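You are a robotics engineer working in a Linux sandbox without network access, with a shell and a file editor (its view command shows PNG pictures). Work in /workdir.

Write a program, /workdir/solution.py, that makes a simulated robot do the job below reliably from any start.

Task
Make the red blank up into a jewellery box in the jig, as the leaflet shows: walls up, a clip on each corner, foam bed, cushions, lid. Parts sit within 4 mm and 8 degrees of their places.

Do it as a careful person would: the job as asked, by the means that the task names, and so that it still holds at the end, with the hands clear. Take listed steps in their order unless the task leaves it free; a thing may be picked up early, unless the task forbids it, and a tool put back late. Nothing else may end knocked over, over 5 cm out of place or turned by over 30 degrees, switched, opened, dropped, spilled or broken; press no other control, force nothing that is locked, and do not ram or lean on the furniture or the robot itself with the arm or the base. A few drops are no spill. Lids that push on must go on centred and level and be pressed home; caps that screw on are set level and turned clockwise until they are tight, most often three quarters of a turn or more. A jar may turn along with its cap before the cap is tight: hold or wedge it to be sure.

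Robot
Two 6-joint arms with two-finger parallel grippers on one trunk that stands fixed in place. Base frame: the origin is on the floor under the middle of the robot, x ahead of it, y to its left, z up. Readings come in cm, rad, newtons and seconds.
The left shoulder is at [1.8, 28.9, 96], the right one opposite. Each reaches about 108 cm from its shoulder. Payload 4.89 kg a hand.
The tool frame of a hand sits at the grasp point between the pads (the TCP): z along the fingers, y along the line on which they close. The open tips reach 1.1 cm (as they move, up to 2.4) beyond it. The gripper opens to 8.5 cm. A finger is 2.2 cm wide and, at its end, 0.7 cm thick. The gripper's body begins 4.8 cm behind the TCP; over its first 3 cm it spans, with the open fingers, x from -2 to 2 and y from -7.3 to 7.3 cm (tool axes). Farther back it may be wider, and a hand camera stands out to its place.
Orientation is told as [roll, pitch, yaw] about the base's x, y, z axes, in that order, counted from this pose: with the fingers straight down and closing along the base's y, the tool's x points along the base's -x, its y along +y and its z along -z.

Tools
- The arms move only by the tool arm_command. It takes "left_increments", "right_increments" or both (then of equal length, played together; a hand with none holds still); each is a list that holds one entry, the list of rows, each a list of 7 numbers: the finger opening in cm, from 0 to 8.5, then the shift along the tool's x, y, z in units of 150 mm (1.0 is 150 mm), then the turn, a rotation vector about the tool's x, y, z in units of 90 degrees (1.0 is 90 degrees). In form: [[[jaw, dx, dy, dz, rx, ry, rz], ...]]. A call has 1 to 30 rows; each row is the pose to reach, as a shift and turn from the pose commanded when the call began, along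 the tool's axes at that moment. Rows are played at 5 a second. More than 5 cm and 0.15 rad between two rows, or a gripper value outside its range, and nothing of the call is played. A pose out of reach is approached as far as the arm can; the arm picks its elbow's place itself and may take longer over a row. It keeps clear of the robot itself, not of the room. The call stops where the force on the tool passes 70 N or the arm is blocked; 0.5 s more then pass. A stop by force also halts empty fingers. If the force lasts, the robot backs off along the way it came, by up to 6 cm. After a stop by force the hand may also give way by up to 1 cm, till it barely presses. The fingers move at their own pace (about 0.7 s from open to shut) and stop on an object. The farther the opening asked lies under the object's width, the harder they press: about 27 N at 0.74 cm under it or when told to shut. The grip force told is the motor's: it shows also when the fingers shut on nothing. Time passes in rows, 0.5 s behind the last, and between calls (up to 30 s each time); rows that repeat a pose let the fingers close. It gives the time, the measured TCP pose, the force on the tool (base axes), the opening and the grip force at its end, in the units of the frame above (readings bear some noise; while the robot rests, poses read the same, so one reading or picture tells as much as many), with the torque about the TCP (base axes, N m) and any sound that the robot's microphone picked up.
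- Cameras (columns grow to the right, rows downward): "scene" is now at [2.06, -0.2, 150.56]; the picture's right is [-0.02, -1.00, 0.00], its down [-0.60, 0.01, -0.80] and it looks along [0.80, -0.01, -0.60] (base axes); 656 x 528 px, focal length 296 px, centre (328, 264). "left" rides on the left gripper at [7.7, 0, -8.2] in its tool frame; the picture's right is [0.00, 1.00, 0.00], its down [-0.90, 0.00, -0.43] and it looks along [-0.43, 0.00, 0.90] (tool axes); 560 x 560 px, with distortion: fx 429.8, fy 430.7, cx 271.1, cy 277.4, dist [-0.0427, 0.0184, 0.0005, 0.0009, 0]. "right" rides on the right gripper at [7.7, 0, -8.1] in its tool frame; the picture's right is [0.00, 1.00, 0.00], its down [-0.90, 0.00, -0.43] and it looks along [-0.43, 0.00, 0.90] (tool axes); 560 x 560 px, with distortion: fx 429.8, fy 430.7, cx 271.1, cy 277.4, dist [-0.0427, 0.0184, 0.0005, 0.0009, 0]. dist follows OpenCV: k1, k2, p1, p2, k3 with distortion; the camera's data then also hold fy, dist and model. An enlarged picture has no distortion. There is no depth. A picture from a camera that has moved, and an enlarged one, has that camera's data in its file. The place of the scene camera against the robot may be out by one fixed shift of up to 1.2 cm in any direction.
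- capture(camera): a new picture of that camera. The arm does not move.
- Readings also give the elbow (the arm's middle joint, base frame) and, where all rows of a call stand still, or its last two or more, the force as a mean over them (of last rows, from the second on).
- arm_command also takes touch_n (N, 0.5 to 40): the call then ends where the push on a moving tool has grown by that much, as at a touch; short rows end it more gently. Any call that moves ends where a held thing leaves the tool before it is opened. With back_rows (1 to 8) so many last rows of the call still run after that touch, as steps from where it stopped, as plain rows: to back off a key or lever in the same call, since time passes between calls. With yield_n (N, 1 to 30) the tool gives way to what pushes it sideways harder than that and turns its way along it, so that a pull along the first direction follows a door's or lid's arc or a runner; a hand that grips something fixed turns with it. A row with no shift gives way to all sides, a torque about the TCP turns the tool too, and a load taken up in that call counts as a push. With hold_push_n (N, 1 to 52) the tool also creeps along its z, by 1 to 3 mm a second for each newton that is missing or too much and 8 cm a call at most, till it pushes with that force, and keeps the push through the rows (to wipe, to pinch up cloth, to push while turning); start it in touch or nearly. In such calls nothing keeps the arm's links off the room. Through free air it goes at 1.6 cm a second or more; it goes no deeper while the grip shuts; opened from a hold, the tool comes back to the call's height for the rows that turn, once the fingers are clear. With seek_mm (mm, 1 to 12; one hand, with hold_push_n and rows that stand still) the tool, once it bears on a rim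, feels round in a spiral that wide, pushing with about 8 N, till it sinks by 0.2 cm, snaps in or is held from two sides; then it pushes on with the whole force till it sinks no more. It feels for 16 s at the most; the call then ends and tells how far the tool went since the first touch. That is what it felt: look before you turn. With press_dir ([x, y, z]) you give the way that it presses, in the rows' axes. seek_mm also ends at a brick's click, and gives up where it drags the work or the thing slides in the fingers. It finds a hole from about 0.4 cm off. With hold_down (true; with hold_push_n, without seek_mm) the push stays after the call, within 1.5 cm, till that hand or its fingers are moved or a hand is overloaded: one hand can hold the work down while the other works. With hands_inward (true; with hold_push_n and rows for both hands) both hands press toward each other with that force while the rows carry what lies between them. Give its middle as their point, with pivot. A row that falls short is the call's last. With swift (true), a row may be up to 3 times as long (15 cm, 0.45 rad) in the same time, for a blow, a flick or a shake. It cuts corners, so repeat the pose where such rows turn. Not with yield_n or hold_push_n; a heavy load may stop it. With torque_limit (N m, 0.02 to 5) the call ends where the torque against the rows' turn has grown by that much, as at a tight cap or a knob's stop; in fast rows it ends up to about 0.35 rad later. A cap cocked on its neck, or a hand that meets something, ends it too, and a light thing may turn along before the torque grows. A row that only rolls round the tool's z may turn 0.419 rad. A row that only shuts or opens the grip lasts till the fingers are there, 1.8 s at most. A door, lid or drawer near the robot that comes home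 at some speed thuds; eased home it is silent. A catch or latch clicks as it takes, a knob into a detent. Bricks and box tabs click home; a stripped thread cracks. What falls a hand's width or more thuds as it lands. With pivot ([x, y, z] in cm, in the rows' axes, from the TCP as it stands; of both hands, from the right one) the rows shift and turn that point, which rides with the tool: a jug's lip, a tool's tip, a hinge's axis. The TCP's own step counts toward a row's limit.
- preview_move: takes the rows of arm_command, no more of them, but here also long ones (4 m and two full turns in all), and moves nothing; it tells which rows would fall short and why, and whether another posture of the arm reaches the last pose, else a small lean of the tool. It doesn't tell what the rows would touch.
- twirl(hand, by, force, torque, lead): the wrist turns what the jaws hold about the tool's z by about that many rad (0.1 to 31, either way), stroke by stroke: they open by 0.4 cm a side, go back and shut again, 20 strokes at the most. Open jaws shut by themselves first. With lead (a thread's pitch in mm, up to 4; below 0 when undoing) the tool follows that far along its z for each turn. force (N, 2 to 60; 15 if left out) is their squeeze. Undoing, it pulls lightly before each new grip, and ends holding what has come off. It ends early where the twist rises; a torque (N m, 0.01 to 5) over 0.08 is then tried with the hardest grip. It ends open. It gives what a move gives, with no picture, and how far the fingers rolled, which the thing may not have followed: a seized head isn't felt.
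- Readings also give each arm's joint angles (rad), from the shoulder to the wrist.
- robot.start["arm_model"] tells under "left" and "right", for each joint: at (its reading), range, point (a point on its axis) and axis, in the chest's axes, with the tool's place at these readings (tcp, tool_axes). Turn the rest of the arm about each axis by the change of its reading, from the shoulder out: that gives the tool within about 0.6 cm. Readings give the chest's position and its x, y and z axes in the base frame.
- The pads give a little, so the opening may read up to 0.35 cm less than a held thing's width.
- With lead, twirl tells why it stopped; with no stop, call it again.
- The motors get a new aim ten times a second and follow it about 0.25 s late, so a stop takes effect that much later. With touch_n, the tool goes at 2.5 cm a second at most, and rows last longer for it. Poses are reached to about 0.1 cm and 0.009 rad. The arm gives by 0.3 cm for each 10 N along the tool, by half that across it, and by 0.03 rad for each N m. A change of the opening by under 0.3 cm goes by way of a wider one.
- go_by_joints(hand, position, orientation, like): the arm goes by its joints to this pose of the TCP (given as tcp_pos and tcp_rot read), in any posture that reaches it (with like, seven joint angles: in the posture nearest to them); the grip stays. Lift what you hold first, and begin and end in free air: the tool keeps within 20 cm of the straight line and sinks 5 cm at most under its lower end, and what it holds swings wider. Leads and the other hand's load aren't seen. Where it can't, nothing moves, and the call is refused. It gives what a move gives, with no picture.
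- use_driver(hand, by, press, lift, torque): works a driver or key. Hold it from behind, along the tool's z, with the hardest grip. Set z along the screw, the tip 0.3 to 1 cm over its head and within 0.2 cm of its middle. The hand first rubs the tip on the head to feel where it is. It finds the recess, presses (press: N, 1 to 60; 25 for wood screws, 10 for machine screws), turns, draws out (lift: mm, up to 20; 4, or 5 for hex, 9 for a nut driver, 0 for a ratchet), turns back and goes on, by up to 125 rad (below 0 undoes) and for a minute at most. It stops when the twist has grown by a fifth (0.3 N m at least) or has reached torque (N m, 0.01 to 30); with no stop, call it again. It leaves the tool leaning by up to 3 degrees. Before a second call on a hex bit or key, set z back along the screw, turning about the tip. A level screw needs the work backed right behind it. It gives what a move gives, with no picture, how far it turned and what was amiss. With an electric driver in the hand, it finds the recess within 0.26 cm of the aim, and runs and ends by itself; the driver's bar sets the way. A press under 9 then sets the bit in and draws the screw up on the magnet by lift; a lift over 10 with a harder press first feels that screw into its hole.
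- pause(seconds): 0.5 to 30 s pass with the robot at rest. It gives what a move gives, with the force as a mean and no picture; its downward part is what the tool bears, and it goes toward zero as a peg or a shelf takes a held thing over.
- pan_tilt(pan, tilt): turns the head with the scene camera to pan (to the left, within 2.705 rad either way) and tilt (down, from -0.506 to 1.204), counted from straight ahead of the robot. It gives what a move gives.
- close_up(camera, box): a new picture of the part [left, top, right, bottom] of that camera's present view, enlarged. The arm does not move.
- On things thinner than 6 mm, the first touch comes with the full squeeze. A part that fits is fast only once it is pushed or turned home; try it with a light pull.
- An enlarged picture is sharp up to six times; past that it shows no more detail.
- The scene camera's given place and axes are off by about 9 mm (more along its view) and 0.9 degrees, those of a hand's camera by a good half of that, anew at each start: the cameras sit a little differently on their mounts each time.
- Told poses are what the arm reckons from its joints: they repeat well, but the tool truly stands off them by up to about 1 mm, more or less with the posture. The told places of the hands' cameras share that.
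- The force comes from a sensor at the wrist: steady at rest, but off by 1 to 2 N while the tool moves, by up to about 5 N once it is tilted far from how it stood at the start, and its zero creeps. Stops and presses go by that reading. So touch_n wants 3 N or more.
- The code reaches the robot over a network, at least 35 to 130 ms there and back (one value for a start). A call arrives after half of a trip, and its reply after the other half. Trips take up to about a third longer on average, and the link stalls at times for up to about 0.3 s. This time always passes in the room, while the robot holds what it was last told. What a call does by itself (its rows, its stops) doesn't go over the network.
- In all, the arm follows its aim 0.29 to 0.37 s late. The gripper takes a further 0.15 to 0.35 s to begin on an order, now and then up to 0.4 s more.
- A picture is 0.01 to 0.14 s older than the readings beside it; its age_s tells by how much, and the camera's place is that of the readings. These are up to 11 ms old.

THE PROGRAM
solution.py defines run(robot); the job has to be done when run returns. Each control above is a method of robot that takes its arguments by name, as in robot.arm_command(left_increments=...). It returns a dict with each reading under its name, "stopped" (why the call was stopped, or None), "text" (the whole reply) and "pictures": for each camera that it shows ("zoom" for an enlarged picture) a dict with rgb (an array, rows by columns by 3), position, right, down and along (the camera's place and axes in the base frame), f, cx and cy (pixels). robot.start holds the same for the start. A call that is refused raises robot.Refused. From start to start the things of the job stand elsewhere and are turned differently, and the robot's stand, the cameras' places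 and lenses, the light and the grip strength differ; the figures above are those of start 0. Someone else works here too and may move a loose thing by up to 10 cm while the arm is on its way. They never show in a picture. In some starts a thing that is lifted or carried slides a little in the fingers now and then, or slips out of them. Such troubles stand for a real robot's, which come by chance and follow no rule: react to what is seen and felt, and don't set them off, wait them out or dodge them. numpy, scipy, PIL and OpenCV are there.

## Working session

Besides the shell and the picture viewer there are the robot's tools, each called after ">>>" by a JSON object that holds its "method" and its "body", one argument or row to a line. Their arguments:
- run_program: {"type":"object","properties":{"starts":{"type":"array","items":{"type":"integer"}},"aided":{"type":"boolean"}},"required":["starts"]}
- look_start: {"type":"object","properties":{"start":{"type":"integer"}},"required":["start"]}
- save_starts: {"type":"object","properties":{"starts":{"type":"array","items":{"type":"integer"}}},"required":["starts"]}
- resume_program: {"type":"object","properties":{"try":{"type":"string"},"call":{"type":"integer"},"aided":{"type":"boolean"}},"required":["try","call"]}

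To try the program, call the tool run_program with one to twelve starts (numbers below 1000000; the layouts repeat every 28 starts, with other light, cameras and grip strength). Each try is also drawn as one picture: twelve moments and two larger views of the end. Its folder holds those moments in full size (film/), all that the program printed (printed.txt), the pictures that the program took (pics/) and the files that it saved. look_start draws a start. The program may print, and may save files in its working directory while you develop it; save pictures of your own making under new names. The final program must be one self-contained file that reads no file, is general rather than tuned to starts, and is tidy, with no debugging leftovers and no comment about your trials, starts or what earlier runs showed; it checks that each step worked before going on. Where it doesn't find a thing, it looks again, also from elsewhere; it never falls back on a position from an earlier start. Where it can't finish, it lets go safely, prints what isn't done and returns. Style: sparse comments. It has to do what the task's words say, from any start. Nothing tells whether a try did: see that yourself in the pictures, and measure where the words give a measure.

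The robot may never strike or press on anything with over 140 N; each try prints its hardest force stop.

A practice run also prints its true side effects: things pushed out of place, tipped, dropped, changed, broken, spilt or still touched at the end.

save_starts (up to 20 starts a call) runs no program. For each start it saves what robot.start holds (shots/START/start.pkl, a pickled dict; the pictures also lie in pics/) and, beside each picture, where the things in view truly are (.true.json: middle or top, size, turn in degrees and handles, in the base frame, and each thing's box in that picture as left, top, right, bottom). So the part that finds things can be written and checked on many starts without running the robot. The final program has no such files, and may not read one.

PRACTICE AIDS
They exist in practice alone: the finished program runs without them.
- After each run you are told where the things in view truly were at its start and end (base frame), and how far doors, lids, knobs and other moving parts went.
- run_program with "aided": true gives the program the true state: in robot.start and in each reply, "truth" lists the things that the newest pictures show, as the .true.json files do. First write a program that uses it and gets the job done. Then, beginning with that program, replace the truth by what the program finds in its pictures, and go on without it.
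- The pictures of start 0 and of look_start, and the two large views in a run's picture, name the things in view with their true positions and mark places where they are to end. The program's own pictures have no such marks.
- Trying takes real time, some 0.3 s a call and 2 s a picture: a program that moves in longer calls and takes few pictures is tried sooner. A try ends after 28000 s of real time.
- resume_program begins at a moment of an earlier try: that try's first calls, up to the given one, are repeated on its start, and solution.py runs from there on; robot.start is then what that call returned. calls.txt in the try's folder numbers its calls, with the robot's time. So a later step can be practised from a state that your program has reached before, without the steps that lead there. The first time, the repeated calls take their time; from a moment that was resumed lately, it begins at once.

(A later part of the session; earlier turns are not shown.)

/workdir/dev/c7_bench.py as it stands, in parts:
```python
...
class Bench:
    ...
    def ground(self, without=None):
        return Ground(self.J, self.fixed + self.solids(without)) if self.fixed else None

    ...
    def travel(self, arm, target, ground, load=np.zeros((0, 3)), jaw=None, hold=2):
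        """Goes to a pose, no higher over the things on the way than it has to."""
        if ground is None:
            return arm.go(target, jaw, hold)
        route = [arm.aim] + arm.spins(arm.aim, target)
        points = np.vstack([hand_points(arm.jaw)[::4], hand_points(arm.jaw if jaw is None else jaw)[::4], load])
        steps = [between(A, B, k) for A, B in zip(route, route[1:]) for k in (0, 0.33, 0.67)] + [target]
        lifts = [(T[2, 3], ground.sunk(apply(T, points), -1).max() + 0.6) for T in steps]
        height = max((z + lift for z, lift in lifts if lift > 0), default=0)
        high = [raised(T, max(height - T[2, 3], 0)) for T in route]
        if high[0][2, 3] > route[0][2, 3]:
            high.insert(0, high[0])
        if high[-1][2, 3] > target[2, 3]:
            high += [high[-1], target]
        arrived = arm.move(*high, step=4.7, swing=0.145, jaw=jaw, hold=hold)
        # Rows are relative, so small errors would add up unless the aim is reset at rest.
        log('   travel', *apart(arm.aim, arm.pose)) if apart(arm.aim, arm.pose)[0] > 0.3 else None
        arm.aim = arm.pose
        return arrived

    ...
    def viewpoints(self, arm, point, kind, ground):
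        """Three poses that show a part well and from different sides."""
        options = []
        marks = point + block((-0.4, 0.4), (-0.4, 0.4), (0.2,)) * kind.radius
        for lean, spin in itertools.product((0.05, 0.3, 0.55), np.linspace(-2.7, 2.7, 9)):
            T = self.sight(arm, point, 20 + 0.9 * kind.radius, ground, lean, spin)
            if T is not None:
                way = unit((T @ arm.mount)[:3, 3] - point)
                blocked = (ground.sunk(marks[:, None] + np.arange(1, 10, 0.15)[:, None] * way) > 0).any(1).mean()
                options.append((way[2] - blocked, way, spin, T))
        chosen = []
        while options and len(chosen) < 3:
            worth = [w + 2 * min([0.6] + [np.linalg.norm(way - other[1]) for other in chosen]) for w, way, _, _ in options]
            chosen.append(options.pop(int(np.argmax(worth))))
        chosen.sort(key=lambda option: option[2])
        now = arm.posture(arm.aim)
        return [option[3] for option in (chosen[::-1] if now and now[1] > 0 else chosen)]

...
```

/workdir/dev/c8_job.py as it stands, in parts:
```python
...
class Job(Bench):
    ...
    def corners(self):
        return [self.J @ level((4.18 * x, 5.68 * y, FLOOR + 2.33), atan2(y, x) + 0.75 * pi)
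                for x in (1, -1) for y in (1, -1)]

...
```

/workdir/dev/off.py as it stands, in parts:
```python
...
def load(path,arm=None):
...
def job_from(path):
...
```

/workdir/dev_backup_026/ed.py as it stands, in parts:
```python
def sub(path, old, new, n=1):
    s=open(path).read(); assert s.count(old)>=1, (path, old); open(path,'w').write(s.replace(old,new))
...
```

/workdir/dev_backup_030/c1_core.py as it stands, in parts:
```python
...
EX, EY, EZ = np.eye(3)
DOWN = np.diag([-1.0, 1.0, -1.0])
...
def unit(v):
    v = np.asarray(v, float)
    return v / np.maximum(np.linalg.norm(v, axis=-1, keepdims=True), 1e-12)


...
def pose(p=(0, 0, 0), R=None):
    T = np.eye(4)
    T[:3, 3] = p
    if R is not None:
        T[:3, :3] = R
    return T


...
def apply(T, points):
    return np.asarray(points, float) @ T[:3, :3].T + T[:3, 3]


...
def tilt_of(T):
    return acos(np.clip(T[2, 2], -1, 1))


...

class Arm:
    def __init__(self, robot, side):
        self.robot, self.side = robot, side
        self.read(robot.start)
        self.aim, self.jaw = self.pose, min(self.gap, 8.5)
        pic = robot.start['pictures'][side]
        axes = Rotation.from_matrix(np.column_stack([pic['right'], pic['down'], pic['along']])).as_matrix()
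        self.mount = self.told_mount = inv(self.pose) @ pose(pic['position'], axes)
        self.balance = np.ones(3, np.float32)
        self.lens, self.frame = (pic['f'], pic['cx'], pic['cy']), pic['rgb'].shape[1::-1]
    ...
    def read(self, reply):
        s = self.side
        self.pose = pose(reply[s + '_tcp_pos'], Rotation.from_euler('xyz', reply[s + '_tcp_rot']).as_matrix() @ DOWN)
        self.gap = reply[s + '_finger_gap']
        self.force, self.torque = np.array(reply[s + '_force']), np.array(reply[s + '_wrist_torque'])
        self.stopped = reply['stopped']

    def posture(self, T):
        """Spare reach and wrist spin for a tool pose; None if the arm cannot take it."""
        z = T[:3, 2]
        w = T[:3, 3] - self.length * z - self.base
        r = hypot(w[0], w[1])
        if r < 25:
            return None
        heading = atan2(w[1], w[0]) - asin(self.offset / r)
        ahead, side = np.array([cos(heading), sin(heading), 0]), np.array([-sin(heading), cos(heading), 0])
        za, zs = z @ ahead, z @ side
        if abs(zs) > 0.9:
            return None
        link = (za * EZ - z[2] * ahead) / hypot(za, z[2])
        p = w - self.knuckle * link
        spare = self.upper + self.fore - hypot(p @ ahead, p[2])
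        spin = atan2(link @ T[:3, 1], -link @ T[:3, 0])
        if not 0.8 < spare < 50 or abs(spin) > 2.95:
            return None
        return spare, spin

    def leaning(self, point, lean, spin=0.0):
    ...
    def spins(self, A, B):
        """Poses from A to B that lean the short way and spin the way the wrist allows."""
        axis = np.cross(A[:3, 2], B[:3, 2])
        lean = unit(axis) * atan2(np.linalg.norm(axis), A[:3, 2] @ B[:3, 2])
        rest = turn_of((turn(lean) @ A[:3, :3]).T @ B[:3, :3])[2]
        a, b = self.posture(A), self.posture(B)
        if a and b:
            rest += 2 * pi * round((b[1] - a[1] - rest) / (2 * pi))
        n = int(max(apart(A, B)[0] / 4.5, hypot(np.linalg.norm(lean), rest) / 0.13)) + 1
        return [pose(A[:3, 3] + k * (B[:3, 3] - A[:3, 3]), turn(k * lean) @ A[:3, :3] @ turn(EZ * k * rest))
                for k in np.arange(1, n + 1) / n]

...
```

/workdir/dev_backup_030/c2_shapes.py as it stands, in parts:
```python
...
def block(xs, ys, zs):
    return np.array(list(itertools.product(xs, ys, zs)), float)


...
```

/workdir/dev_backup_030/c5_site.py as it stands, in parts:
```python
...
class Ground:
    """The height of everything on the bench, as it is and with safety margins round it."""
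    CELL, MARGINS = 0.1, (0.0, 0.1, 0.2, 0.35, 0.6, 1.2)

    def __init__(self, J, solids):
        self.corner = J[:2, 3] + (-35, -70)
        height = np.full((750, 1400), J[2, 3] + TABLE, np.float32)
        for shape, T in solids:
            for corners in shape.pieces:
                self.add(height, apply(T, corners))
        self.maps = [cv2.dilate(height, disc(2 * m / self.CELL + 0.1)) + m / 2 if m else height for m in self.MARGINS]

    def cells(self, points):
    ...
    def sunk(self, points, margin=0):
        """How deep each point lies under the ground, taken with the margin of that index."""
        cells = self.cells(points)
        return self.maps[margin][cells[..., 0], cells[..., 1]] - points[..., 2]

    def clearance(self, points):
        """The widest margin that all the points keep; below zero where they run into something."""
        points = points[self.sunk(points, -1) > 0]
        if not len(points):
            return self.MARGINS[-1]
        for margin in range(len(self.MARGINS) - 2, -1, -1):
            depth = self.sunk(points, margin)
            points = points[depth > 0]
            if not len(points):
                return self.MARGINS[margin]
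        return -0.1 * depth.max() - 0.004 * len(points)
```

```bash
cd /workdir; python3 -c "
import pickle,glob
f=sorted(glob.glob('shots/*/start.pkl'))[0]
s=pickle.load(open(f,'rb'))
print(f,s.keys())
import pprint
pprint.pprint(s['arm_model'])
print(s['right_joint angles'],s['right_elbow'],s['right_tcp_pos'])
"; cat dev/off.py; cat dev/t78.py; head -5 runs/031_start361/calls.txt; sed -n 118,124p runs/031_start361/calls.txt | cut -c1-300; ls runs/031_start361/pics | head -5;  ls runs/031_start361/film
```

```text
shots/0/start.pkl dict_keys(['stopped', 'text', 'time_s', 'left_tcp_pos', 'left_tcp_rot', 'left_force', 'left_wrist_torque', 'left_finger_gap', 'left_finger_force', 'left_joint angles', 'left_elbow', 'right_tcp_pos', 'right_tcp_rot', 'right_force', 'right_wrist_torque', 'right_finger_gap', 'right_finger_force', 'right_joint angles', 'right_elbow', 'chest position', 'chest axes', 'head pan, tilt', 'pictures', 'arm_model'])
{'left': {'at': [0.31329, 0.19251, 0.0, 1.68093, 1.87483, 1.57062, 0.31276],
          'axis': [[0.0, 0.0, -1.0],
                   [0.3082, 0.9513, 0.0],
                   [0.0, 0.0, 0.0],
                   [0.3082, 0.9513, 0.0],
                   [-0.3082, -0.9513, 0.0],
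                   [0.9513, -0.3082, 0.0013],
                   [-0.0012, 0.0007, 1.0]],
          'point': [[6.0, 42.0, 0.0],
                    [1.75, 28.87, 0.0],
                    [1.75, 28.87, 0.0],
                    [13.52, 38.83, 41.71],
                    [49.12, 27.29, 30.03],
                    [45.21, 15.21, 30.03],
                    [54.73, 12.12, 20.04]],
          'range': [[-2.96706, 2.96706],
                    [-1.65806, 1.95477],
                    [0.0, 0.0],
                    [0.03491, 2.86234],
                    [-1.15192, 4.76475],
                    [-2.96706, 2.96706],
                    [-3.05433, 3.05433]],
          'slides': [False, False, False, False, False, False, False],
          'tcp': [54.75, 12.11, 5.84],
          'tool_axes': [[-1.0, 0.0005, -0.0012],
                        [0.0005, 1.0, -0.0007],
                        [0.0012, -0.0007, -1.0]]},
 'right': {'at': [-0.05306, -0.03194, 0.0, 1.86785, 1.83644, 1.57027, -0.05341],
           'axis': [[0.0, 0.0, 1.0],
                    [0.053, 0.9986, 0.0],
                    [0.0, 0.0, 0.0],
                    [0.053, 0.9986, 0.0],
                    [-0.053, -0.9986, 0.0],
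                    [-0.9986, 0.053, -0.0005],
                    [0.0005, 0.0004, -1.0]],
           'point': [[6.0, -42.0, 0.0],
                     [6.73, -28.22, 0.0],
                     [6.73, -28.22, 0.0],
                     [4.68, -41.23, 42.48],
                     [42.46, -43.23, 32.21],
                     [43.13, -30.55, 32.21],
                     [53.12, -31.08, 22.21]],
           'range': [[-2.96706, 2.96706],
                     [-1.65806, 1.95477],
                     [0.0, 0.0],
                     [0.03491, 2.86234],
                     [-1.15192, 4.76475],
                     [-2.96706, 2.96706],
                     [-3.05433, 3.05433]],
           'slides': [False, False, False, False, False, False, False],
           'tcp': [53.13, -31.07, 8.01],
           'tool_axes': [[-1.0, -0.0004, -0.0005],
                         [-0.0004, 1.0, 0.0004],
                         [0.0005, 0.0004, -1.0]]}}
[-0.052, -0.031, 0.0, 1.868, 1.836, 1.571, -0.054] [4.7, -41.21, 138.5] [53.13, -31.09, 104.0]
import pickle,types,glob,sys,os,time,json
for _f in sorted(glob.glob('/workdir/dev/c[0-9]_*.py')): exec(compile(open(_f).read(),_f,'exec'))
np.set_printoptions(precision=3,suppress=True,linewidth=160)
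def log(*a): print(*a)
def save(*a,**k): pass
_st=pickle.load(open('/workdir/shots/0/start.pkl','rb'))
def mkarm(side='right'): return Arm(types.SimpleNamespace(start=_st),side)
def load(path,arm=None):
    d=pickle.load(open(path,'rb')); vs=[]
    for v in d['views']:
        if arm is None or arm.side!=v['side']:
            arm=mkarm(v['side']); arm.mount=v['mount']; arm.told_mount=v['told']
        arm.gap=v['gap']
        vs.append(View(dict(rgb=cv2.imdecode(v['png'],1),f=v['f'],cx=v['centre'][0],cy=v['centre'][1]),v['hand'],arm))
    d['views']=vs
    return d
def draw(view,items,screens=(),im=None,r=1):
    im=view.rgb[...,::-1].copy() if im is None else im
    for k,(shape,T) in enumerate(items):
        _,uv,_=seen_edges(view,shape,T,screens)
        for p in uv: cv2.circle(im,tuple((p*16).round().astype(int)),int(r*16),[(0,255,0),(255,0,255),(255,255,0),(0,0,255)][k%4],-1,cv2.LINE_AA,4)
    return im
def sheet(ims,out='/workdir/v/a.png',cols=3,size=500):
    ims=[cv2.resize(i,(size,size),interpolation=cv2.INTER_AREA) for i in ims]
    while len(ims)%cols: ims.append(ims[0]*0)
    cv2.imwrite(out,np.vstack([np.hstack(ims[i:i+cols]) for i in range(0,len(ims),cols)]))
def things(d,name):
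    t=d['truth'] or []
    if isinstance(t,dict): t=t['things']
    return [x for x in t if x['name']==name]
def sharp(views,shape,Ts,screens=(),blur=1.0):
    s=[]
    for v,T in zip(views,Ts):
        _,uv,n=seen_edges(v,shape,T,screens)
        g=contrast(v,uv,n,0,blur)[:,0]; s.append(np.sqrt(g))
    return np.concatenate(s).mean()
def tune(views,make,p,Ts,steps=(0.08,0.04,0.02,0.01),reach=(0.08,0.05),slack=(1,1,1,.3,.3,.3),blur=1.0):
    p=dict(p)
    for st in steps:
        sh=make(**p); Ts=[fit([v],sh,T,reach,slack)[0] for v,T in zip(views,Ts)]
        best=sharp(views,sh,Ts,blur=blur)
        for k in p:
            for sg in (1,-1):
                while True:
                    q=dict(p); q[k]=round(p[k]+sg*st,3)
                    try: s=sharp(views,make(**q),Ts,blur=blur)
                    except Exception: break
                    if s>best: best,p=s,q
                    else: break
        print(st,best,p)
    return p,Ts
def wb(run):
    d=load(glob.glob(run+'/*_cal.pkl')[0]); cs=[]
    for v in d['views']:
        uv=v.project(apply(d['jig'],block(np.linspace(-3,3,9),np.linspace(-4,4,9),(0,))))
        cs.append(np.median(sample(v.rgb,uv),axis=0))
    c=np.mean([c/c.mean() for c in cs],axis=0)
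    return (1/c).astype(np.float32)
KINDS={k.name:k for k in (CLIP,CUSHION,BED,LID,BLANK)}
def layouts():
    out={}
    for f in sorted(glob.glob('/workdir/runs/0[2-9]*/*_survey.ckp'))[::-1]+sorted(glob.glob('/workdir/runs/0[2-9]*/*_walls.ckp'))+sorted(glob.glob('/workdir/runs/019*/*_walls.ckp')):
        out.setdefault(int(f.split('start')[1].split('/')[0])%28,f)
    return dict(sorted(out.items()))
def job_from(path):
    d=pickle.load(open(path,'rb'))
    b=Job(types.SimpleNamespace(start=d['start'])); b.working=b.right; b.J=d['J']; b.front,b.end=d['edges']
    for a in (b.left,b.right): a.read(d['last']); a.__dict__.update(d['arms'][a.side])
    b.fixed=[(FIXTURE,b.J),(BEHIND,b.J)]; b.trays=[Tray(TRAYS[k],T) for k,T in d['trays']]
    for name,T,fitted in d['parts']:
        p=Part(KINDS[name],T); p.fitted=fitted; b.parts.append(p)
        if name=='blank' and fitted: p.shape=BOX
    return b
def pic_view(run,n,arm,gap=8.5):
    j=json.load(open(f'/workdir/runs/{run}/pics/{n:03d}_zoom.json'))
    C=pose(j['position'],Rotation.from_matrix(np.column_stack([j['right'],j['down'],j['along']])).as_matrix())
    arm.gap=gap
    return View(dict(rgb=cv2.imread(f'/workdir/runs/{run}/pics/{n:03d}_zoom.png')[...,::-1],f=j['f'],cx=j['cx'],cy=j['cy']),C@inv(arm.told_mount),arm)
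def pic_numbers(run):
    return sorted(int(os.path.basename(f).split('_')[0]) for f in glob.glob(f'/workdir/runs/{run}/pics/*_zoom.png'))
exec(open('off.py').read())
CG=clip_grasps(); clip_grasps=lambda: CG
cush=Recipe(CUSHION, cushion_grasps(), [(4, np.eye(3)), (13, turn(EY * pi / 2)), (13, turn(-EY * pi / 2))])
bed=Recipe(BED, handle_grasps(EX, 0.8, 1.8, 1.2, 0.8), [(4, np.eye(3))]); lid=Recipe(LID, handle_grasps(EY, 2.0, 2.2, 1.6, 0.8), [])
LAST=[None]
def log(*a):
    if a[0] in('drag','draw tray'): LAST[0]=' '.join(str(np.round(x,1)) if i else x for i,x in enumerate(a))
def _mv(self,*t,**k): self.aim=self.pose=t[-1]; return True
Arm.move=_mv; Arm.holds=lambda s,w: True
def settle(p,T):
    com=(np.array([-.35,-.35,.15]) if p.kind is CLIP else np.zeros(3)); C=p.shape.corners-com
    z0=(apply(T,p.shape.corners)[:,2]).min(); R=T[:3,:3]
    for st in (0.05,0.01,0.002):
        for _ in range(200):
            c=[turn(st*np.array([cos(a),sin(a),0]))@R for a in np.arange(24)*pi/12]+[R]
            k=int(np.argmax([(C@r[2]).min() for r in c]))
            if k==24: break
            R=c[k]
    return pose((T[0,3],T[1,3],z0-(p.shape.corners@R[2]).min()),R)
def seq(b,n,p,r,seats,fetch=True):
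    p0=p.pose[2,:3].copy(); out=[]; where=(p.pose[:3,3]-b.J[:3,3]).round(1); tl=round(np.degrees(tilt_of(p.pose))); worst=0; t0=time.time(); tg=None
    for k in range(8):
        b.working=b.left if apply(inv(b.J),p.pose[:3,3])[1]>23 else b.right
        LAST[0]=None; c,arm,g,tg,final,risk=b.next_move(p,r,seats)
        if risk>6:
            P0=p.pose
            if b.make_room(b.working,p): p.pose=shifted(P0,2*(p.pose-P0)[:3,3]); out.append('ROOM(risk %.1f %s)'%(risk,LAST[0])); worst=99; continue
            out.append('noroom(%s)'%LAST[0])
        if arm is None: worst=99; break
        gr=b.ground(p); s=[strain(arm,T@g.tool,g,gr) for T in (p.pose,tg)]
        out.append('%s%s w%.1f c%d r%.1f l%.1f/%.1f s%.1f/%.1f'%(arm.side[0],'*'*g.rough,g.width,c,risk,pi-tilt_of(p.pose@g.tool),pi-tilt_of(tg@g.tool),*s))
        worst=max(worst,s[0],s[1]-3*final)
        if final: break
        p.pose=settle(p,tg); p.moves+=1
    if worst>2.4 or len(out)>2 or '*' in ''.join(out): print(n,p.kind.name,where,tl,p0.round(1),' | '.join(out),'%.0fs'%(time.time()-t0),flush=True)
    if fetch and tg is not None: p.pose=tg; p.fitted=True
    return [s for s in seats if tg is None or apart(s,tg)[0]>1]
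L=layouts()
sel=[int(x) for x in sys.argv[2:]] or list(L)
for n in sel[int(sys.argv[1])::2]:
    b=job_from(L[n]); P=lambda k:[p for p in b.parts if p.kind is k]
    bl=P(BLANK)[0]; bl.shape=BLANK.shape; bl.pose=b.J@level((-2,20.5,2.0))
    for p in P(CLIP): seq(b,n,p,b.clips,b.corners(),False)
    bl.shape,bl.pose=BOX,b.J@level((0,0,FLOOR-0.1)); seats=b.corners()
    for p in P(CLIP): seats=seq(b,n,p,b.clips,seats)
    mid=lambda h,y: level(b.J[:3,3]+EZ*h,y)
    for p in P(BED): seq(b,n,p,bed,[mid(FLOOR+0.8,s*pi/2) for s in (1,-1)])
    seats=[mid(FLOOR,pi/2)@level((2.75*s,0,1.35),y) for s in (1,-1) for y in (0,pi)]
    for p in P(CUSHION): seats=seq(b,n,p,cush,seats)
    for p in P(LID): seq(b,n,p,lid,[mid(FLOOR+3.33,s*pi/2) for s in (1,-1)])
1 3.3 s arm_command
2 9.2 s arm_command
3 9.3 s close_up
4 12.3 s arm_command
5 12.4 s close_up
118 326.3 s close_up
119 327.7 s arm_command
120 330.5 s arm_command
121 332.2 s arm_command
122 333.6 s arm_command
123 341.5 s arm_command
124 345.4 s arm_command
000_left.json
000_left.png
000_right.json
000_right.png
000_scene.json
00_0s.png
01_58s.png
02_102s.png
03_165s.png
04_243s.png
05_381s.png
06_476s.png
07_670s.png
08_918s.png
09_1134s.png
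10_1330s.png
11_1486s.png
```

```bash
cd /workdir/dev; cat > t98.py <<'E'
exec(open('off.py').read())
def wrist(arm,T):
    z=T[:3,2]; w=T[:3,3]-arm.length*z-arm.base; r=hypot(w[0],w[1])
    h=atan2(w[1],w[0])-asin(arm.offset/r); ahead,side=np.array([cos(h),sin(h),0]),np.array([-sin(h),cos(h),0])
    za=z@ahead; link=(za*EZ-z[2]*ahead)/hypot(za,z[2]); p=w-arm.knuckle*link+arm.base
    return w+arm.base,p,p-side*(arm.offset-0.7),link
for run,side,ps in [('031_start361','right',[([92.0,-23.11,77.19],[0.003,1.045,2.681]),([94.33,-24.27,75.69],[0.003,1.045,2.681]),([94.27,-23.76,78.28],[-0.014,1.06,2.67])]),('026_start200','left',[([96.43,7.04,75.7],[0.033,1.047,1.852])])]:
    b=job_from(glob.glob(f'/workdir/runs/{run}/*_survey.ckp')[0]); arm=getattr(b,side)
    print(run,b.J[:3,3],arm.length,arm.knuckle,arm.offset)
    for p,r in ps:
        T=pose(p,Rotation.from_euler('xyz',r).as_matrix()@DOWN)
        w,p2,p1,link=wrist(arm,T); print('w',w-b.J[:3,3],'p2',p2-b.J[:3,3],'p1',p1-b.J[:3,3],link)
    for p in b.parts: print('  ',p.kind.name,p.pose[:3,3]-b.J[:3,3],round(np.degrees(tilt_of(p.pose))))
    for t in b.trays: print('  tray',t.pose[:3,3]-b.J[:3,3],t.shape.corners.max(0))
E
python3 t98.py
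```

```text
031_start361 [81.188 -1.467 75.136] 24.204248 9.998784000000004 13.403369000000001
w [ -7.908 -12.273  14.202] p2 [-13.745 -13.536   6.182] p1 [-11.058 -25.952   6.182] [0.584 0.126 0.802]
w [ -5.578 -13.433  12.702] p2 [-11.376 -14.554   4.633] p1 [ -8.964 -27.026   4.633] [0.58  0.112 0.807]
w [ -5.88  -13.003  14.975] p2 [-11.532 -14.134   6.805] p1 [ -9.038 -26.591   6.805] [0.565 0.113 0.817]
   foam bed [ -1.986 -31.03    0.056] 0
   cushion [15.334  3.919  0.593] 23
   cushion [ -4.831 -13.614   0.635] 2
   clip [  1.281 -21.083   0.096] 1
   clip [  6.051 -29.882   0.178] 2
   clip [ 15.778 -23.261  -1.22 ] 180
   clip [-11.541 -32.737   0.14 ] 0
   blank [-2.007 20.464  1.976] 0
   lid [ 1.516 41.058  0.757] 0
  tray [ 21.493 -16.673  -2.038] [6.25 5.75 1.6 ]
  tray [18.52   0.183 -2.081] [5.9  5.4  1.85]
  tray [ 19.391 -34.439  -2.081] [7.5 8.5 7. ]
026_start200 [81.172 -1.468 75.166] 24.210108 10.003682 -13.400878999999998
w [10.21  28.86  12.636] p2 [ 1.058 28.99   8.6  ] p1 [ 1.259 43.089  8.6  ] [ 0.915 -0.013  0.403]
   foam bed [ -5.258 -38.303   0.009] 1
   cushion [  7.605 -15.009   0.59 ] 2
   cushion [-11.013 -19.085   0.641] 1
   clip [  0.255 -23.363   0.08 ] 1
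   clip [13.856 -3.732 -0.762] 90
   clip [  7.498 -30.047   0.117] 1
   clip [16.485  6.947 -1.244] 178
   blank [-2.006 20.467  1.965] 0
   lid [ 0.311 46.218  0.526] 7
  tray [ 17.877 -14.467  -2.054] [6.25 5.75 1.6 ]
  tray [17.604 -0.596 -2.08 ] [5.9  5.4  1.85]
  tray [ 19.407 -34.378  -2.083] [7.5 8.5 7. ]
```

View /workdir/runs/031_start361/film/05_381s.png

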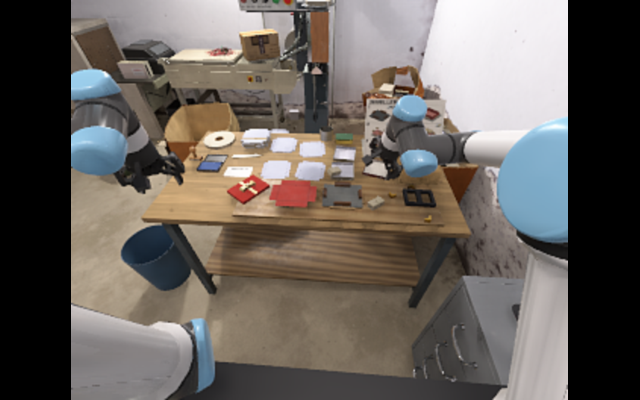

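```bash
cd /workdir/dev; cp -r /workdir/dev /workdir/dev_backup_031 2>/dev/null; grep -n "posture" c*.py; sed -n 1,30p c2_shapes.py; (timeout 570 python3 t78.py 0 > /tmp/old0.txt 2>&1 & timeout 570 python3 t78.py 1 > /tmp/old1.txt 2>&1; wait); cat /tmp/old0.txt /tmp/old1.txt | cut -c1-260
```

```text
c1_core.py:145:    def posture(self, T):
c1_core.py:203:        a, b = self.posture(A), self.posture(B)
c6_grasp.py:107:    postures = [arm.posture(T) for T in (tool, raised(tool, 7), back)]
c6_grasp.py:108:    if not all(postures):
c6_grasp.py:113:    return (cramped(ground.clearance(np.vstack(points))) + 2 / min(p[0] for p in postures) ** 2
c6_grasp.py:114:            + 4 * max(max(abs(p[1]) for p in postures) - 2.7, 0))
c7_bench.py:76:            posture = arm.posture(T)
c7_bench.py:77:            if posture and posture[0] > 2 and (not ground or ground.sunk(apply(T, hand_points(8.5)[::4]), -1).max() < -0.7):
c7_bench.py:95:        now = arm.posture(arm.aim)
c7_bench.py:298:            known = held is not None and not grasp.rough and arm.posture(target @ inv(held))
c7_bench.py:332:            if all(posture and posture[0] > 1.5 for posture in map(arm.posture, (T, raised(T, 4)))):
c8_job.py:85:            if all(arm.posture(raised(T @ tool, 3)) for T in (top, target)):


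# ---------------------------------------------------------------- shapes

def block(xs, ys, zs):
    return np.array(list(itertools.product(xs, ys, zs)), float)


def prism(profile, x0, x1):
    """A (y, z) profile drawn along x."""
    return np.array([(x, y, z) for x in (x0, x1) for y, z in profile], float)


def swapped(points):
    return points[:, [1, 0, 2]]


class Shape:
    """A union of convex pieces, each given by its corners.

    spacing: between the points on its edges. unseen: pieces whose edges are not to be looked for.
    play: how far a real edge may lie off. smooth: only its outline shows.
    """

    def __init__(self, pieces, spacing=None, unseen=(), play=0.04, smooth=False):
        self.spacing, self.play, self.smooth = spacing, play, smooth
        self.pieces = [np.asarray(p, float) for p in pieces]
        self.hulls = [ConvexHull(p) for p in self.pieces]
        self.planes = [np.unique(h.equations.round(5), axis=0) for h in self.hulls]
        corners = np.vstack([p for k, p in enumerate(self.pieces) if k not in unseen])
0 clip [-15.3  -0.2  -1.2] 179 [ 0.  0. -1.] r w0.7 c18 r1.8 l0.8/0.8 s0.3/0.4 | r w0.7 c8 r1.0 l0.5/1.0 s0.0/0.3 | r w0.7 c-1 r0.8 l0.0/0.0 s0.1/0.1 12s
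0 cushion [ 13.3 -22.6  -0.1] 34 [0.6 0.  0.8] r* w6.3 c9 r3.9 l0.3/0.8 s0.4/0.0 | r w3.6 c0 r0.8 l0.0/0.0 s0.0/0.9 11s
4 clip [13.8 -3.7 -0.7] 91 [-0.  1. -0.] r w0.7 c18 r4.1 l0.5/0.5 s2.3/0.3 | r w0.7 c8 r1.0 l0.5/1.0 s0.0/0.3 | r w0.7 c-1 r0.8 l0.0/0.0 s0.1/0.1 12s
4 clip [16.5  6.9 -1.3] 179 [-0.  0. -1.] l w0.7 c21 r2.0 l1.1/0.5 s0.4/0.3 | r w0.7 c9 r1.6 l0.5/1.0 s0.4/0.1 | r w0.7 c-1 r0.8 l0.0/0.0 s0.1/0.1 14s
8 clip [-13.3 -10.6  -1.1] 90 [-1.  -0.1 -0. ] r w1.6 c22 r4.4 l0.1/1.0 s0.9/0.1 | r w0.7 c8 r1.0 l0.5/1.0 s0.0/0.3 | r w0.7 c-1 r0.8 l0.0/0.0 s0.1/0.1 13s
10 clip [ 14.7 -12.7  -0.8] 90 [-1.  -0.1  0. ] ROOM(risk 6.7 drag 0.4 [ 3.8 -2.9  0. ] 1.2 0.4 [-1.2 -0.9 -0. ]) | r w1.6 c18 r2.0 l0.7/1.0 s0.4/0.3 | r w0.7 c8 r1.0 l0.5/1.0 s0.0/0.3 | r w0.7 c-1 r0.8 l0.0/0.0 s0.1/0.2 24s
12 clip [14.6 -3.1 -1. ] 179 [-0. -0. -1.] r w0.7 c22 r4.6 l0.5/1.0 s3.0/0.3 | r w0.7 c8 r1.2 l0.5/1.0 s0.2/0.3 | r w0.7 c-1 r0.8 l0.0/0.0 s0.1/0.2 15s
14 clip [-14.6   1.6  -1.2] 1 [-0. -0.  1.] r* w2.5 c8 r4.1 l0.0/0.0 s0.3/0.1 | r w0.7 c0 r0.8 l0.0/0.0 s0.1/0.1 8s
16 clip [ 14.  -19.9  -1.1] 90 [-0.1 -1.   0. ] noroom(None) | r* w2.5 c14 r7.1 l0.7/0.9 s0.4/0.9 | r w0.7 c0 r0.8 l0.0/0.0 s0.1/0.1 8s
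1 clip [ 11.1 -22.6  -0.9] 91 [ 1. -0. -0.] r w0.7 c14 r1.2 l0.2/0.3 s0.3/0.0 | r w0.7 c8 r1.0 l0.5/1.0 s0.0/0.3 | r w0.7 c-1 r0.8 l0.0/0.0 s0.1/0.2 12s
1 clip [ 10.8 -27.9  -1. ] 90 [-0.  1. -0.] r w0.7 c16 r3.5 l0.3/0.3 s2.5/0.0 | r w0.7 c8 r1.0 l0.5/1.0 s0.0/0.3 | r w0.7 c-1 r0.8 l0.0/0.0 s0.1/0.1 13s
3 clip [10.5  3.  -0.9] 88 [-0.  1.  0.] r w0.7 c15 r1.9 l0.3/0.3 s0.9/0.0 | r w0.7 c8 r1.0 l0.5/1.0 s0.0/0.3 | r w0.7 c-1 r0.8 l0.0/0.0 s0.1/0.1 13s
7 cushion [14.7  9.2 -0.2] 89 [-1.  0.  0.] r w2.7 c14 r0.8 l0.5/0.5 s0.3/0.0 | r w6.3 c7 r1.0 l0.8/0.8 s0.0/0.1 | r w3.6 c0 r0.8 l0.0/0.0 s0.0/0.9 18s
11 clip [13.3 -3.8 -1. ] 1 [-0. -0.  1.] ROOM(risk 13.1 drag 0.5 [3. 3. 0.] 0.6 0.1 [-0.3 -0.5  0.8]) | r w0.7 c1 r1.4 l0.3/0.3 s0.3/0.2 12s
13 clip [ 14.4 -14.2  -1.1] 180 [-0. -0. -1.] r w2.4 c24 r1.6 l0.3/0.3 s0.4/0.1 | r w0.7 c18 r2.2 l0.8/0.8 s0.3/0.2 | r w0.7 c8 r1.0 l0.5/1.0 s0.0/0.3 | r w0.7 c-2 r0.8 l0.0/0.0 s0.1/0.1 18s
15 clip [ 12.2 -17.8  -0.3] 33 [ 0.3 -0.5  0.8] r w0.7 c5 r4.3 l0.5/0.3 s2.7/0.1 4s
17 clip [  9.5 -10.7  -1.1] 89 [-0.1 -1.   0. ] r* w1.6 c22 r4.6 l0.4/0.7 s0.9/0.1 | r w0.7 c8 r1.0 l0.5/1.0 s0.0/0.3 | r w0.7 c-1 r0.8 l0.0/0.0 s0.1/0.2 12s
19 clip [10.6 -1.7 -1.1] 120 [-0.7 -0.5 -0.5] ROOM(risk 18.8 draw tray 0.3 [2.  0.1 0. ] [-3.4 -5.3  3.4] 0.2) | r* w3.7 c26 r4.5 l0.0/0.0 s0.4/0.1 | l w1.6 c25 r2.7 l1.0/0.8 s0.7/0.1 | r w0.7 c9 r1.0 l0.5/1.0 s0.0/0.3 | r w0.7 c-2 r0.8 l0.0/0.0 s0.1/0.1 22s
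19 clip [13.8  6.7 -1.6] 89 [-0.7 -0.7  0. ] r* w1.6 c27 r4.9 l0.0/0.0 s1.2/0.1 | r w1.6 c22 r2.5 l0.8/1.0 s0.1/0.3 | r w0.7 c8 r1.0 l0.5/1.0 s0.0/0.3 | r w0.7 c-2 r0.8 l0.0/0.0 s0.1/0.1 16s
```

```bash
cd /workdir/dev; ls -d /workdir/dev_backup_031; for f in c*.py; do cmp $f /workdir/dev_backup_031/$f; done; pgrep -fa t78; wc -l /tmp/old0.txt /tmp/old1.txt; cat ed.py; cat build.sh; cat final.py
```

```text
/workdir/dev_backup_031
   9 /tmp/old0.txt
  10 /tmp/old1.txt
  19 total
def sub(path, old, new, n=1):
    s=open(path).read(); assert s.count(old)>=1, (path, old); open(path,'w').write(s.replace(old,new))
def cut(path, a, b, new):
    s=open(path).read(); i=s.index(a); j=s.index(b,i) if b else len(s); open(path,'w').write(s[:i]+new+s[j:])
#!/bin/bash
cd /workdir; cat dev/c[0-9]_*.py dev/dbg.py dev/$1 > solution.py; python -c "import ast;ast.parse(open('solution.py').read())"
import glob,re,ast
src=''.join(open(f).read() for f in sorted(glob.glob('/workdir/dev/c[0-9]_*.py')))
out=[l for l in src.split('\n') if not re.match(r'\s*(log\(|save\(|checkpoint\(|robot = Spy|if \S+: log\(|astray =)',l)]
s='\n'.join(out); ast.parse(s)
open('/workdir/solution.py','w').write(s)
for i,l in enumerate(out,1):
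    if len(l)>125: print(i,len(l),l.strip()[:110])
print(len(out),'lines')
```

```bash
cd /workdir/dev; cat > /tmp/p.py <<'E'
import sys; sys.path.insert(0,'/workdir/dev')
from ed import *
sub('c1_core.py', '''class Arm:
    def __init__(self, robot, side):''', '''Posture = namedtuple('Posture', 'spare spin wrist')


class Arm:
    def __init__(self, robot, side):''')
sub('c1_core.py', '"""Spare reach and wrist spin for a tool pose; None if the arm cannot take it."""',
 '"""Spare reach, spin and points along the wrist\'s first axis for a tool pose; None if the arm cannot take it."""')
sub('c1_core.py', "        return spare, spin\n", "        return Posture(spare, spin, self.base + p - np.outer((0, 0.25, 0.5, 0.75, 1), self.offset * side))\n")
sub('c1_core.py', "round((b[1] - a[1] - rest)", "round((b.spin - a.spin - rest)")
sub('c5_site.py', '''    CELL, MARGINS = 0.1, (0.0, 0.1, 0.2, 0.35, 0.6, 1.2)
''', '''    CELL, MARGINS = 0.1, (0.0, 0.1, 0.2, 0.35, 0.6, 1.2)
    HOUSING = 6.5 * unit(block(*[(-1, -0.4, 0, 0.4, 1)] * 2, (-1,)))
''')
sub('c5_site.py', '''    def clearance(self, points):''', '''    def over_wrist(self, posture):
        """How deep the wrist's housings dip into the widest margin; they hang low where the tool leans outward."""
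        return self.sunk(posture.wrist[:, None] + self.HOUSING, -1).max() if posture else -np.inf

    def clearance(self, points):''')
sub('c6_grasp.py', "    if not all(postures):\n", "    if not all(postures) or max(map(ground.over_wrist, postures)) > 0:\n")
sub('c6_grasp.py', "2 / min(p[0] for p in postures) ** 2", "2 / min(p.spare for p in postures) ** 2")
sub('c6_grasp.py', "max(abs(p[1]) for p in postures)", "max(abs(p.spin) for p in postures)")
sub('c7_bench.py', "        lifts = [(T[2, 3], ground.sunk(apply(T, points), -1).max() + 0.6) for T in steps]\n",
 "        lifts = [(T[2, 3], max(ground.sunk(apply(T, points), -1).max() + 0.6, ground.over_wrist(arm.posture(T))))\n                 for T in steps]\n")
sub('c7_bench.py', "if posture and posture[0] > 2 and (not ground", "if posture and posture.spare > 2 and (not ground")
sub('c7_bench.py', "if now and now[1] > 0 else", "if now and now.spin > 0 else")
sub('c7_bench.py', "if all(posture and posture[0] > 1.5 for", "if all(posture and posture.spare > 1.5 for")
E
python3 /tmp/p.py; diff -r /workdir/dev_backup_031 . -x __pycache__ | head -80
nohup sh -c 'python3 t78.py 0 > /tmp/new0.txt 2>&1; echo END >> /tmp/new0.txt' >/dev/null 2>&1 &
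nohup sh -c 'python3 t78.py 1 > /tmp/new1.txt 2>&1; echo END >> /tmp/new1.txt' >/dev/null 2>&1 &
```

```text
diff -r -x __pycache__ /workdir/dev_backup_031/c1_core.py ./c1_core.py
117a118,120
> Posture = namedtuple('Posture', 'spare spin wrist')
> 
> 
146c149
<         """Spare reach and wrist spin for a tool pose; None if the arm cannot take it."""
---
>         """Spare reach, spin and points along the wrist's first axis for a tool pose; None if the arm cannot take it."""
163c166
<         return spare, spin
---
>         return Posture(spare, spin, self.base + p - np.outer((0, 0.25, 0.5, 0.75, 1), self.offset * side))
205c208
<             rest += 2 * pi * round((b[1] - a[1] - rest) / (2 * pi))
---
>             rest += 2 * pi * round((b.spin - a.spin - rest) / (2 * pi))
diff -r -x __pycache__ /workdir/dev_backup_031/c5_site.py ./c5_site.py
111a112
>     HOUSING = 6.5 * unit(block(*[(-1, -0.4, 0, 0.4, 1)] * 2, (-1,)))
143a145,148
> 
>     def over_wrist(self, posture):
>         """How deep the wrist's housings dip into the widest margin; they hang low where the tool leans outward."""
>         return self.sunk(posture.wrist[:, None] + self.HOUSING, -1).max() if posture else -np.inf
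diff -r -x __pycache__ /workdir/dev_backup_031/c6_grasp.py ./c6_grasp.py
108c108
<     if not all(postures):
---
>     if not all(postures) or max(map(ground.over_wrist, postures)) > 0:
113,114c113,114
<     return (cramped(ground.clearance(np.vstack(points))) + 2 / min(p[0] for p in postures) ** 2
<             + 4 * max(max(abs(p[1]) for p in postures) - 2.7, 0))
---
>     return (cramped(ground.clearance(np.vstack(points))) + 2 / min(p.spare for p in postures) ** 2
>             + 4 * max(max(abs(p.spin) for p in postures) - 2.7, 0))
diff -r -x __pycache__ /workdir/dev_backup_031/c7_bench.py ./c7_bench.py
59c59,60
<         lifts = [(T[2, 3], ground.sunk(apply(T, points), -1).max() + 0.6) for T in steps]
---
>         lifts = [(T[2, 3], max(ground.sunk(apply(T, points), -1).max() + 0.6, ground.over_wrist(arm.posture(T))))
>                  for T in steps]
77c78
<             if posture and posture[0] > 2 and (not ground or ground.sunk(apply(T, hand_points(8.5)[::4]), -1).max() < -0.7):
---
>             if posture and posture.spare > 2 and (not ground or ground.sunk(apply(T, hand_points(8.5)[::4]), -1).max() < -0.7):
96c97
<         return [option[3] for option in (chosen[::-1] if now and now[1] > 0 else chosen)]
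---
>         return [option[3] for option in (chosen[::-1] if now and now.spin > 0 else chosen)]
332c333
<             if all(posture and posture[0] > 1.5 for posture in map(arm.posture, (T, raised(T, 4)))):
---
>             if all(posture and posture.spare > 1.5 for posture in map(arm.posture, (T, raised(T, 4)))):
```

```bash
for i in $(seq 56); do if grep -q END /tmp/new0.txt && grep -q END /tmp/new1.txt; then break; fi; sleep 10; done; cat /tmp/new0.txt /tmp/new1.txt | cut -c1-260
```

```text
0 clip [-15.3  -0.2  -1.2] 179 [ 0.  0. -1.] r w0.7 c18 r1.8 l0.8/0.8 s0.3/0.4 | r w0.7 c8 r1.0 l0.5/1.0 s0.0/0.3 | r w0.7 c-1 r0.8 l0.0/0.0 s0.1/0.1 12s
0 cushion [ 13.3 -22.6  -0.1] 34 [0.6 0.  0.8] r* w6.3 c9 r3.9 l0.3/0.8 s0.4/0.0 | r w3.6 c0 r0.8 l0.0/0.0 s0.0/0.9 11s
4 clip [13.8 -3.7 -0.7] 91 [-0.  1. -0.] r w0.7 c18 r4.1 l0.5/0.5 s2.3/0.3 | r w0.7 c8 r1.0 l0.5/1.0 s0.0/0.3 | r w0.7 c-1 r0.8 l0.0/0.0 s0.1/0.1 10s
4 clip [16.5  6.9 -1.3] 179 [-0.  0. -1.] l w0.7 c22 r2.3 l0.8/0.8 s0.4/0.1 | r w0.7 c8 r1.1 l0.5/1.0 s0.1/0.3 | r w0.7 c-1 r0.8 l0.0/0.0 s0.1/0.1 10s
8 clip [-13.3 -10.6  -1.1] 90 [-1.  -0.1 -0. ] r w1.6 c22 r4.4 l0.1/1.0 s0.9/0.1 | r w0.7 c8 r1.0 l0.5/1.0 s0.0/0.3 | r w0.7 c-1 r0.8 l0.0/0.0 s0.1/0.1 11s
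10 clip [ 14.7 -12.7  -0.8] 90 [-1.  -0.1  0. ] ROOM(risk 6.7 drag 0.4 [ 3.8 -2.9  0. ] 1.2 0.4 [-1.2 -0.9 -0. ]) | r w1.6 c18 r2.0 l0.7/1.0 s0.4/0.3 | r w0.7 c8 r1.0 l0.5/1.0 s0.0/0.3 | r w0.7 c-1 r0.8 l0.0/0.0 s0.1/0.2 16s
12 clip [14.6 -3.1 -1. ] 179 [-0. -0. -1.] r w0.7 c22 r4.6 l0.5/1.0 s3.0/0.3 | r w0.7 c8 r1.2 l0.5/1.0 s0.2/0.3 | r w0.7 c-1 r0.8 l0.0/0.0 s0.1/0.2 11s
14 clip [-14.6   1.6  -1.2] 1 [-0. -0.  1.] r* w2.5 c8 r4.1 l0.0/0.0 s0.3/0.1 | r w0.7 c0 r0.8 l0.0/0.0 s0.1/0.1 8s
16 clip [ 14.  -19.9  -1.1] 90 [-0.1 -1.   0. ] noroom(None) | r* w2.5 c14 r7.1 l0.7/0.9 s0.4/0.9 | r w0.7 c0 r0.8 l0.0/0.0 s0.1/0.1 8s
22 clip [ 17.6 -15.2  -0.7] 91 [ 1. -0. -0.] r w0.7 c17 r2.2 l0.5/0.5 s1.1/0.3 | r w0.7 c8 r1.0 l0.5/1.0 s0.0/0.3 | r w0.7 c-1 r0.8 l0.0/0.0 s0.1/0.1 10s
1 clip [ 11.1 -22.6  -0.9] 91 [ 1. -0. -0.] r w0.7 c14 r1.2 l0.2/0.3 s0.3/0.0 | r w0.7 c8 r1.0 l0.5/1.0 s0.0/0.3 | r w0.7 c-1 r0.8 l0.0/0.0 s0.1/0.2 12s
1 clip [ 10.8 -27.9  -1. ] 90 [-0.  1. -0.] r w0.7 c16 r3.5 l0.3/0.3 s2.5/0.0 | r w0.7 c8 r1.0 l0.5/1.0 s0.0/0.3 | r w0.7 c-1 r0.8 l0.0/0.0 s0.1/0.1 12s
3 clip [10.5  3.  -0.9] 88 [-0.  1.  0.] r w0.7 c15 r1.9 l0.3/0.3 s0.9/0.0 | r w0.7 c8 r1.0 l0.5/1.0 s0.0/0.3 | r w0.7 c-1 r0.8 l0.0/0.0 s0.1/0.1 10s
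7 cushion [14.7  9.2 -0.2] 89 [-1.  0.  0.] r w2.7 c14 r0.8 l0.5/0.5 s0.3/0.0 | r w6.3 c7 r1.0 l0.8/0.8 s0.0/0.1 | r w3.6 c0 r0.8 l0.0/0.0 s0.0/0.9 15s
11 clip [13.3 -3.8 -1. ] 1 [-0. -0.  1.] ROOM(risk 13.1 drag 0.5 [3. 3. 0.] 0.6 0.1 [-0.3 -0.5  0.8]) | r w0.7 c1 r1.4 l0.3/0.3 s0.3/0.2 9s
13 clip [ 14.4 -14.2  -1.1] 180 [-0. -0. -1.] r w2.4 c24 r1.6 l0.3/0.3 s0.4/0.1 | r w0.7 c18 r2.2 l0.8/0.8 s0.3/0.2 | r w0.7 c8 r1.0 l0.5/1.0 s0.0/0.3 | r w0.7 c-2 r0.8 l0.0/0.0 s0.1/0.1 15s
15 clip [ 12.2 -17.8  -0.3] 33 [ 0.3 -0.5  0.8] r w0.7 c5 r4.3 l0.5/0.3 s2.7/0.1 3s
17 clip [  9.5 -10.7  -1.1] 89 [-0.1 -1.   0. ] r* w1.6 c22 r4.6 l0.4/0.7 s0.9/0.1 | r w0.7 c8 r1.0 l0.5/1.0 s0.0/0.3 | r w0.7 c-1 r0.8 l0.0/0.0 s0.1/0.2 12s
19 clip [10.6 -1.7 -1.1] 120 [-0.7 -0.5 -0.5] ROOM(risk 18.8 draw tray 0.3 [2.  0.1 0. ] [-3.4 -5.3  3.4] 0.2) | r* w3.7 c26 r4.5 l0.0/0.0 s0.4/0.1 | l w1.6 c25 r2.7 l1.0/0.8 s0.7/0.1 | r w0.7 c9 r1.0 l0.5/1.0 s0.0/0.3 | r w0.7 c-2 r0.8 l0.0/0.0 s0.1/0.1 21s
19 clip [13.8  6.7 -1.6] 89 [-0.7 -0.7  0. ] r* w1.6 c27 r4.9 l0.0/0.0 s1.2/0.1 | r w1.6 c22 r2.5 l0.8/1.0 s0.1/0.3 | r w0.7 c8 r1.0 l0.5/1.0 s0.0/0.3 | r w0.7 c-2 r0.8 l0.0/0.0 s0.1/0.1 16s
21 clip [ 10.7 -15.7  -0.6] 42 [-0.5 -0.5  0.7] ROOM(risk 19.3 draw tray 0.6 [ 2.  -0.1 -0. ] [-4.  -5.6  3.3] 0.4) | r w2.4 c10 r3.4 l0.7/1.0 s1.4/0.3 | r w0.7 c0 r0.8 l0.0/0.0 s0.1/0.2 13s
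```

```bash
for i in $(seq 56); do if grep -q END /tmp/new0.txt && grep -q END /tmp/new1.txt; then break; fi; sleep 10; done; (tail -n +11 /tmp/new0.txt; tail -n +12 /tmp/new1.txt) | cut -c1-300; cd /workdir/dev; ./build.sh e_0.py; cat e_0.py
```

```text
24 clip [-13.1 -20.9  -1. ] 90 [-0.1 -1.   0. ] r* w1.6 c22 r4.6 l0.6/0.6 s0.9/0.1 | r w0.7 c8 r1.0 l0.5/1.0 s0.0/0.3 | r w0.7 c-1 r0.8 l0.0/0.0 s0.1/0.1 13s
24 cushion [16.9  0.3 -0.2] 90 [ 1.  0. -0.] r w2.7 c16 r2.0 l0.5/0.5 s1.3/0.0 | r w6.3 c7 r1.1 l0.8/0.8 s0.1/0.1 | r w3.6 c0 r0.8 l0.0/0.0 s0.0/0.9 16s
26 clip [-13.4  -2.4  -1. ] 90 [-1.  -0.1  0. ] r w1.6 c22 r4.0 l0.1/1.0 s1.2/0.0 | r w0.7 c8 r1.0 l0.5/1.0 s0.0/0.3 | r w0.7 c-1 r0.8 l0.0/0.0 s0.1/0.2 11s
END
25 clip [ 15.8 -23.3  -1.2] 180 [ 0. -0. -1.] noroom(None) | r* w0.8 c23 r6.4 l0.7/0.9 s2.5/0.1 | r w0.7 c8 r1.1 l0.5/1.0 s0.1/0.3 | r w0.7 c-1 r0.8 l0.0/0.0 s0.1/0.1 12s
27 clip [ 11.6 -12.5  -1. ] 89 [-0.5 -0.8  0. ] r w1.6 c23 r5.2 l0.6/1.0 s2.5/0.0 | r w0.7 c8 r1.0 l0.5/1.0 s0.0/0.3 | r w0.7 c-1 r0.8 l0.0/0.0 s0.1/0.1 11s
27 cushion [13.3  9.2 -0.5] 1 [-0. -0.  1.] r* w3.6 c8 r3.9 l0.4/0.4 s0.7/0.0 | r w3.6 c0 r0.8 l0.0/0.0 s0.0/1.0 9s
END
```

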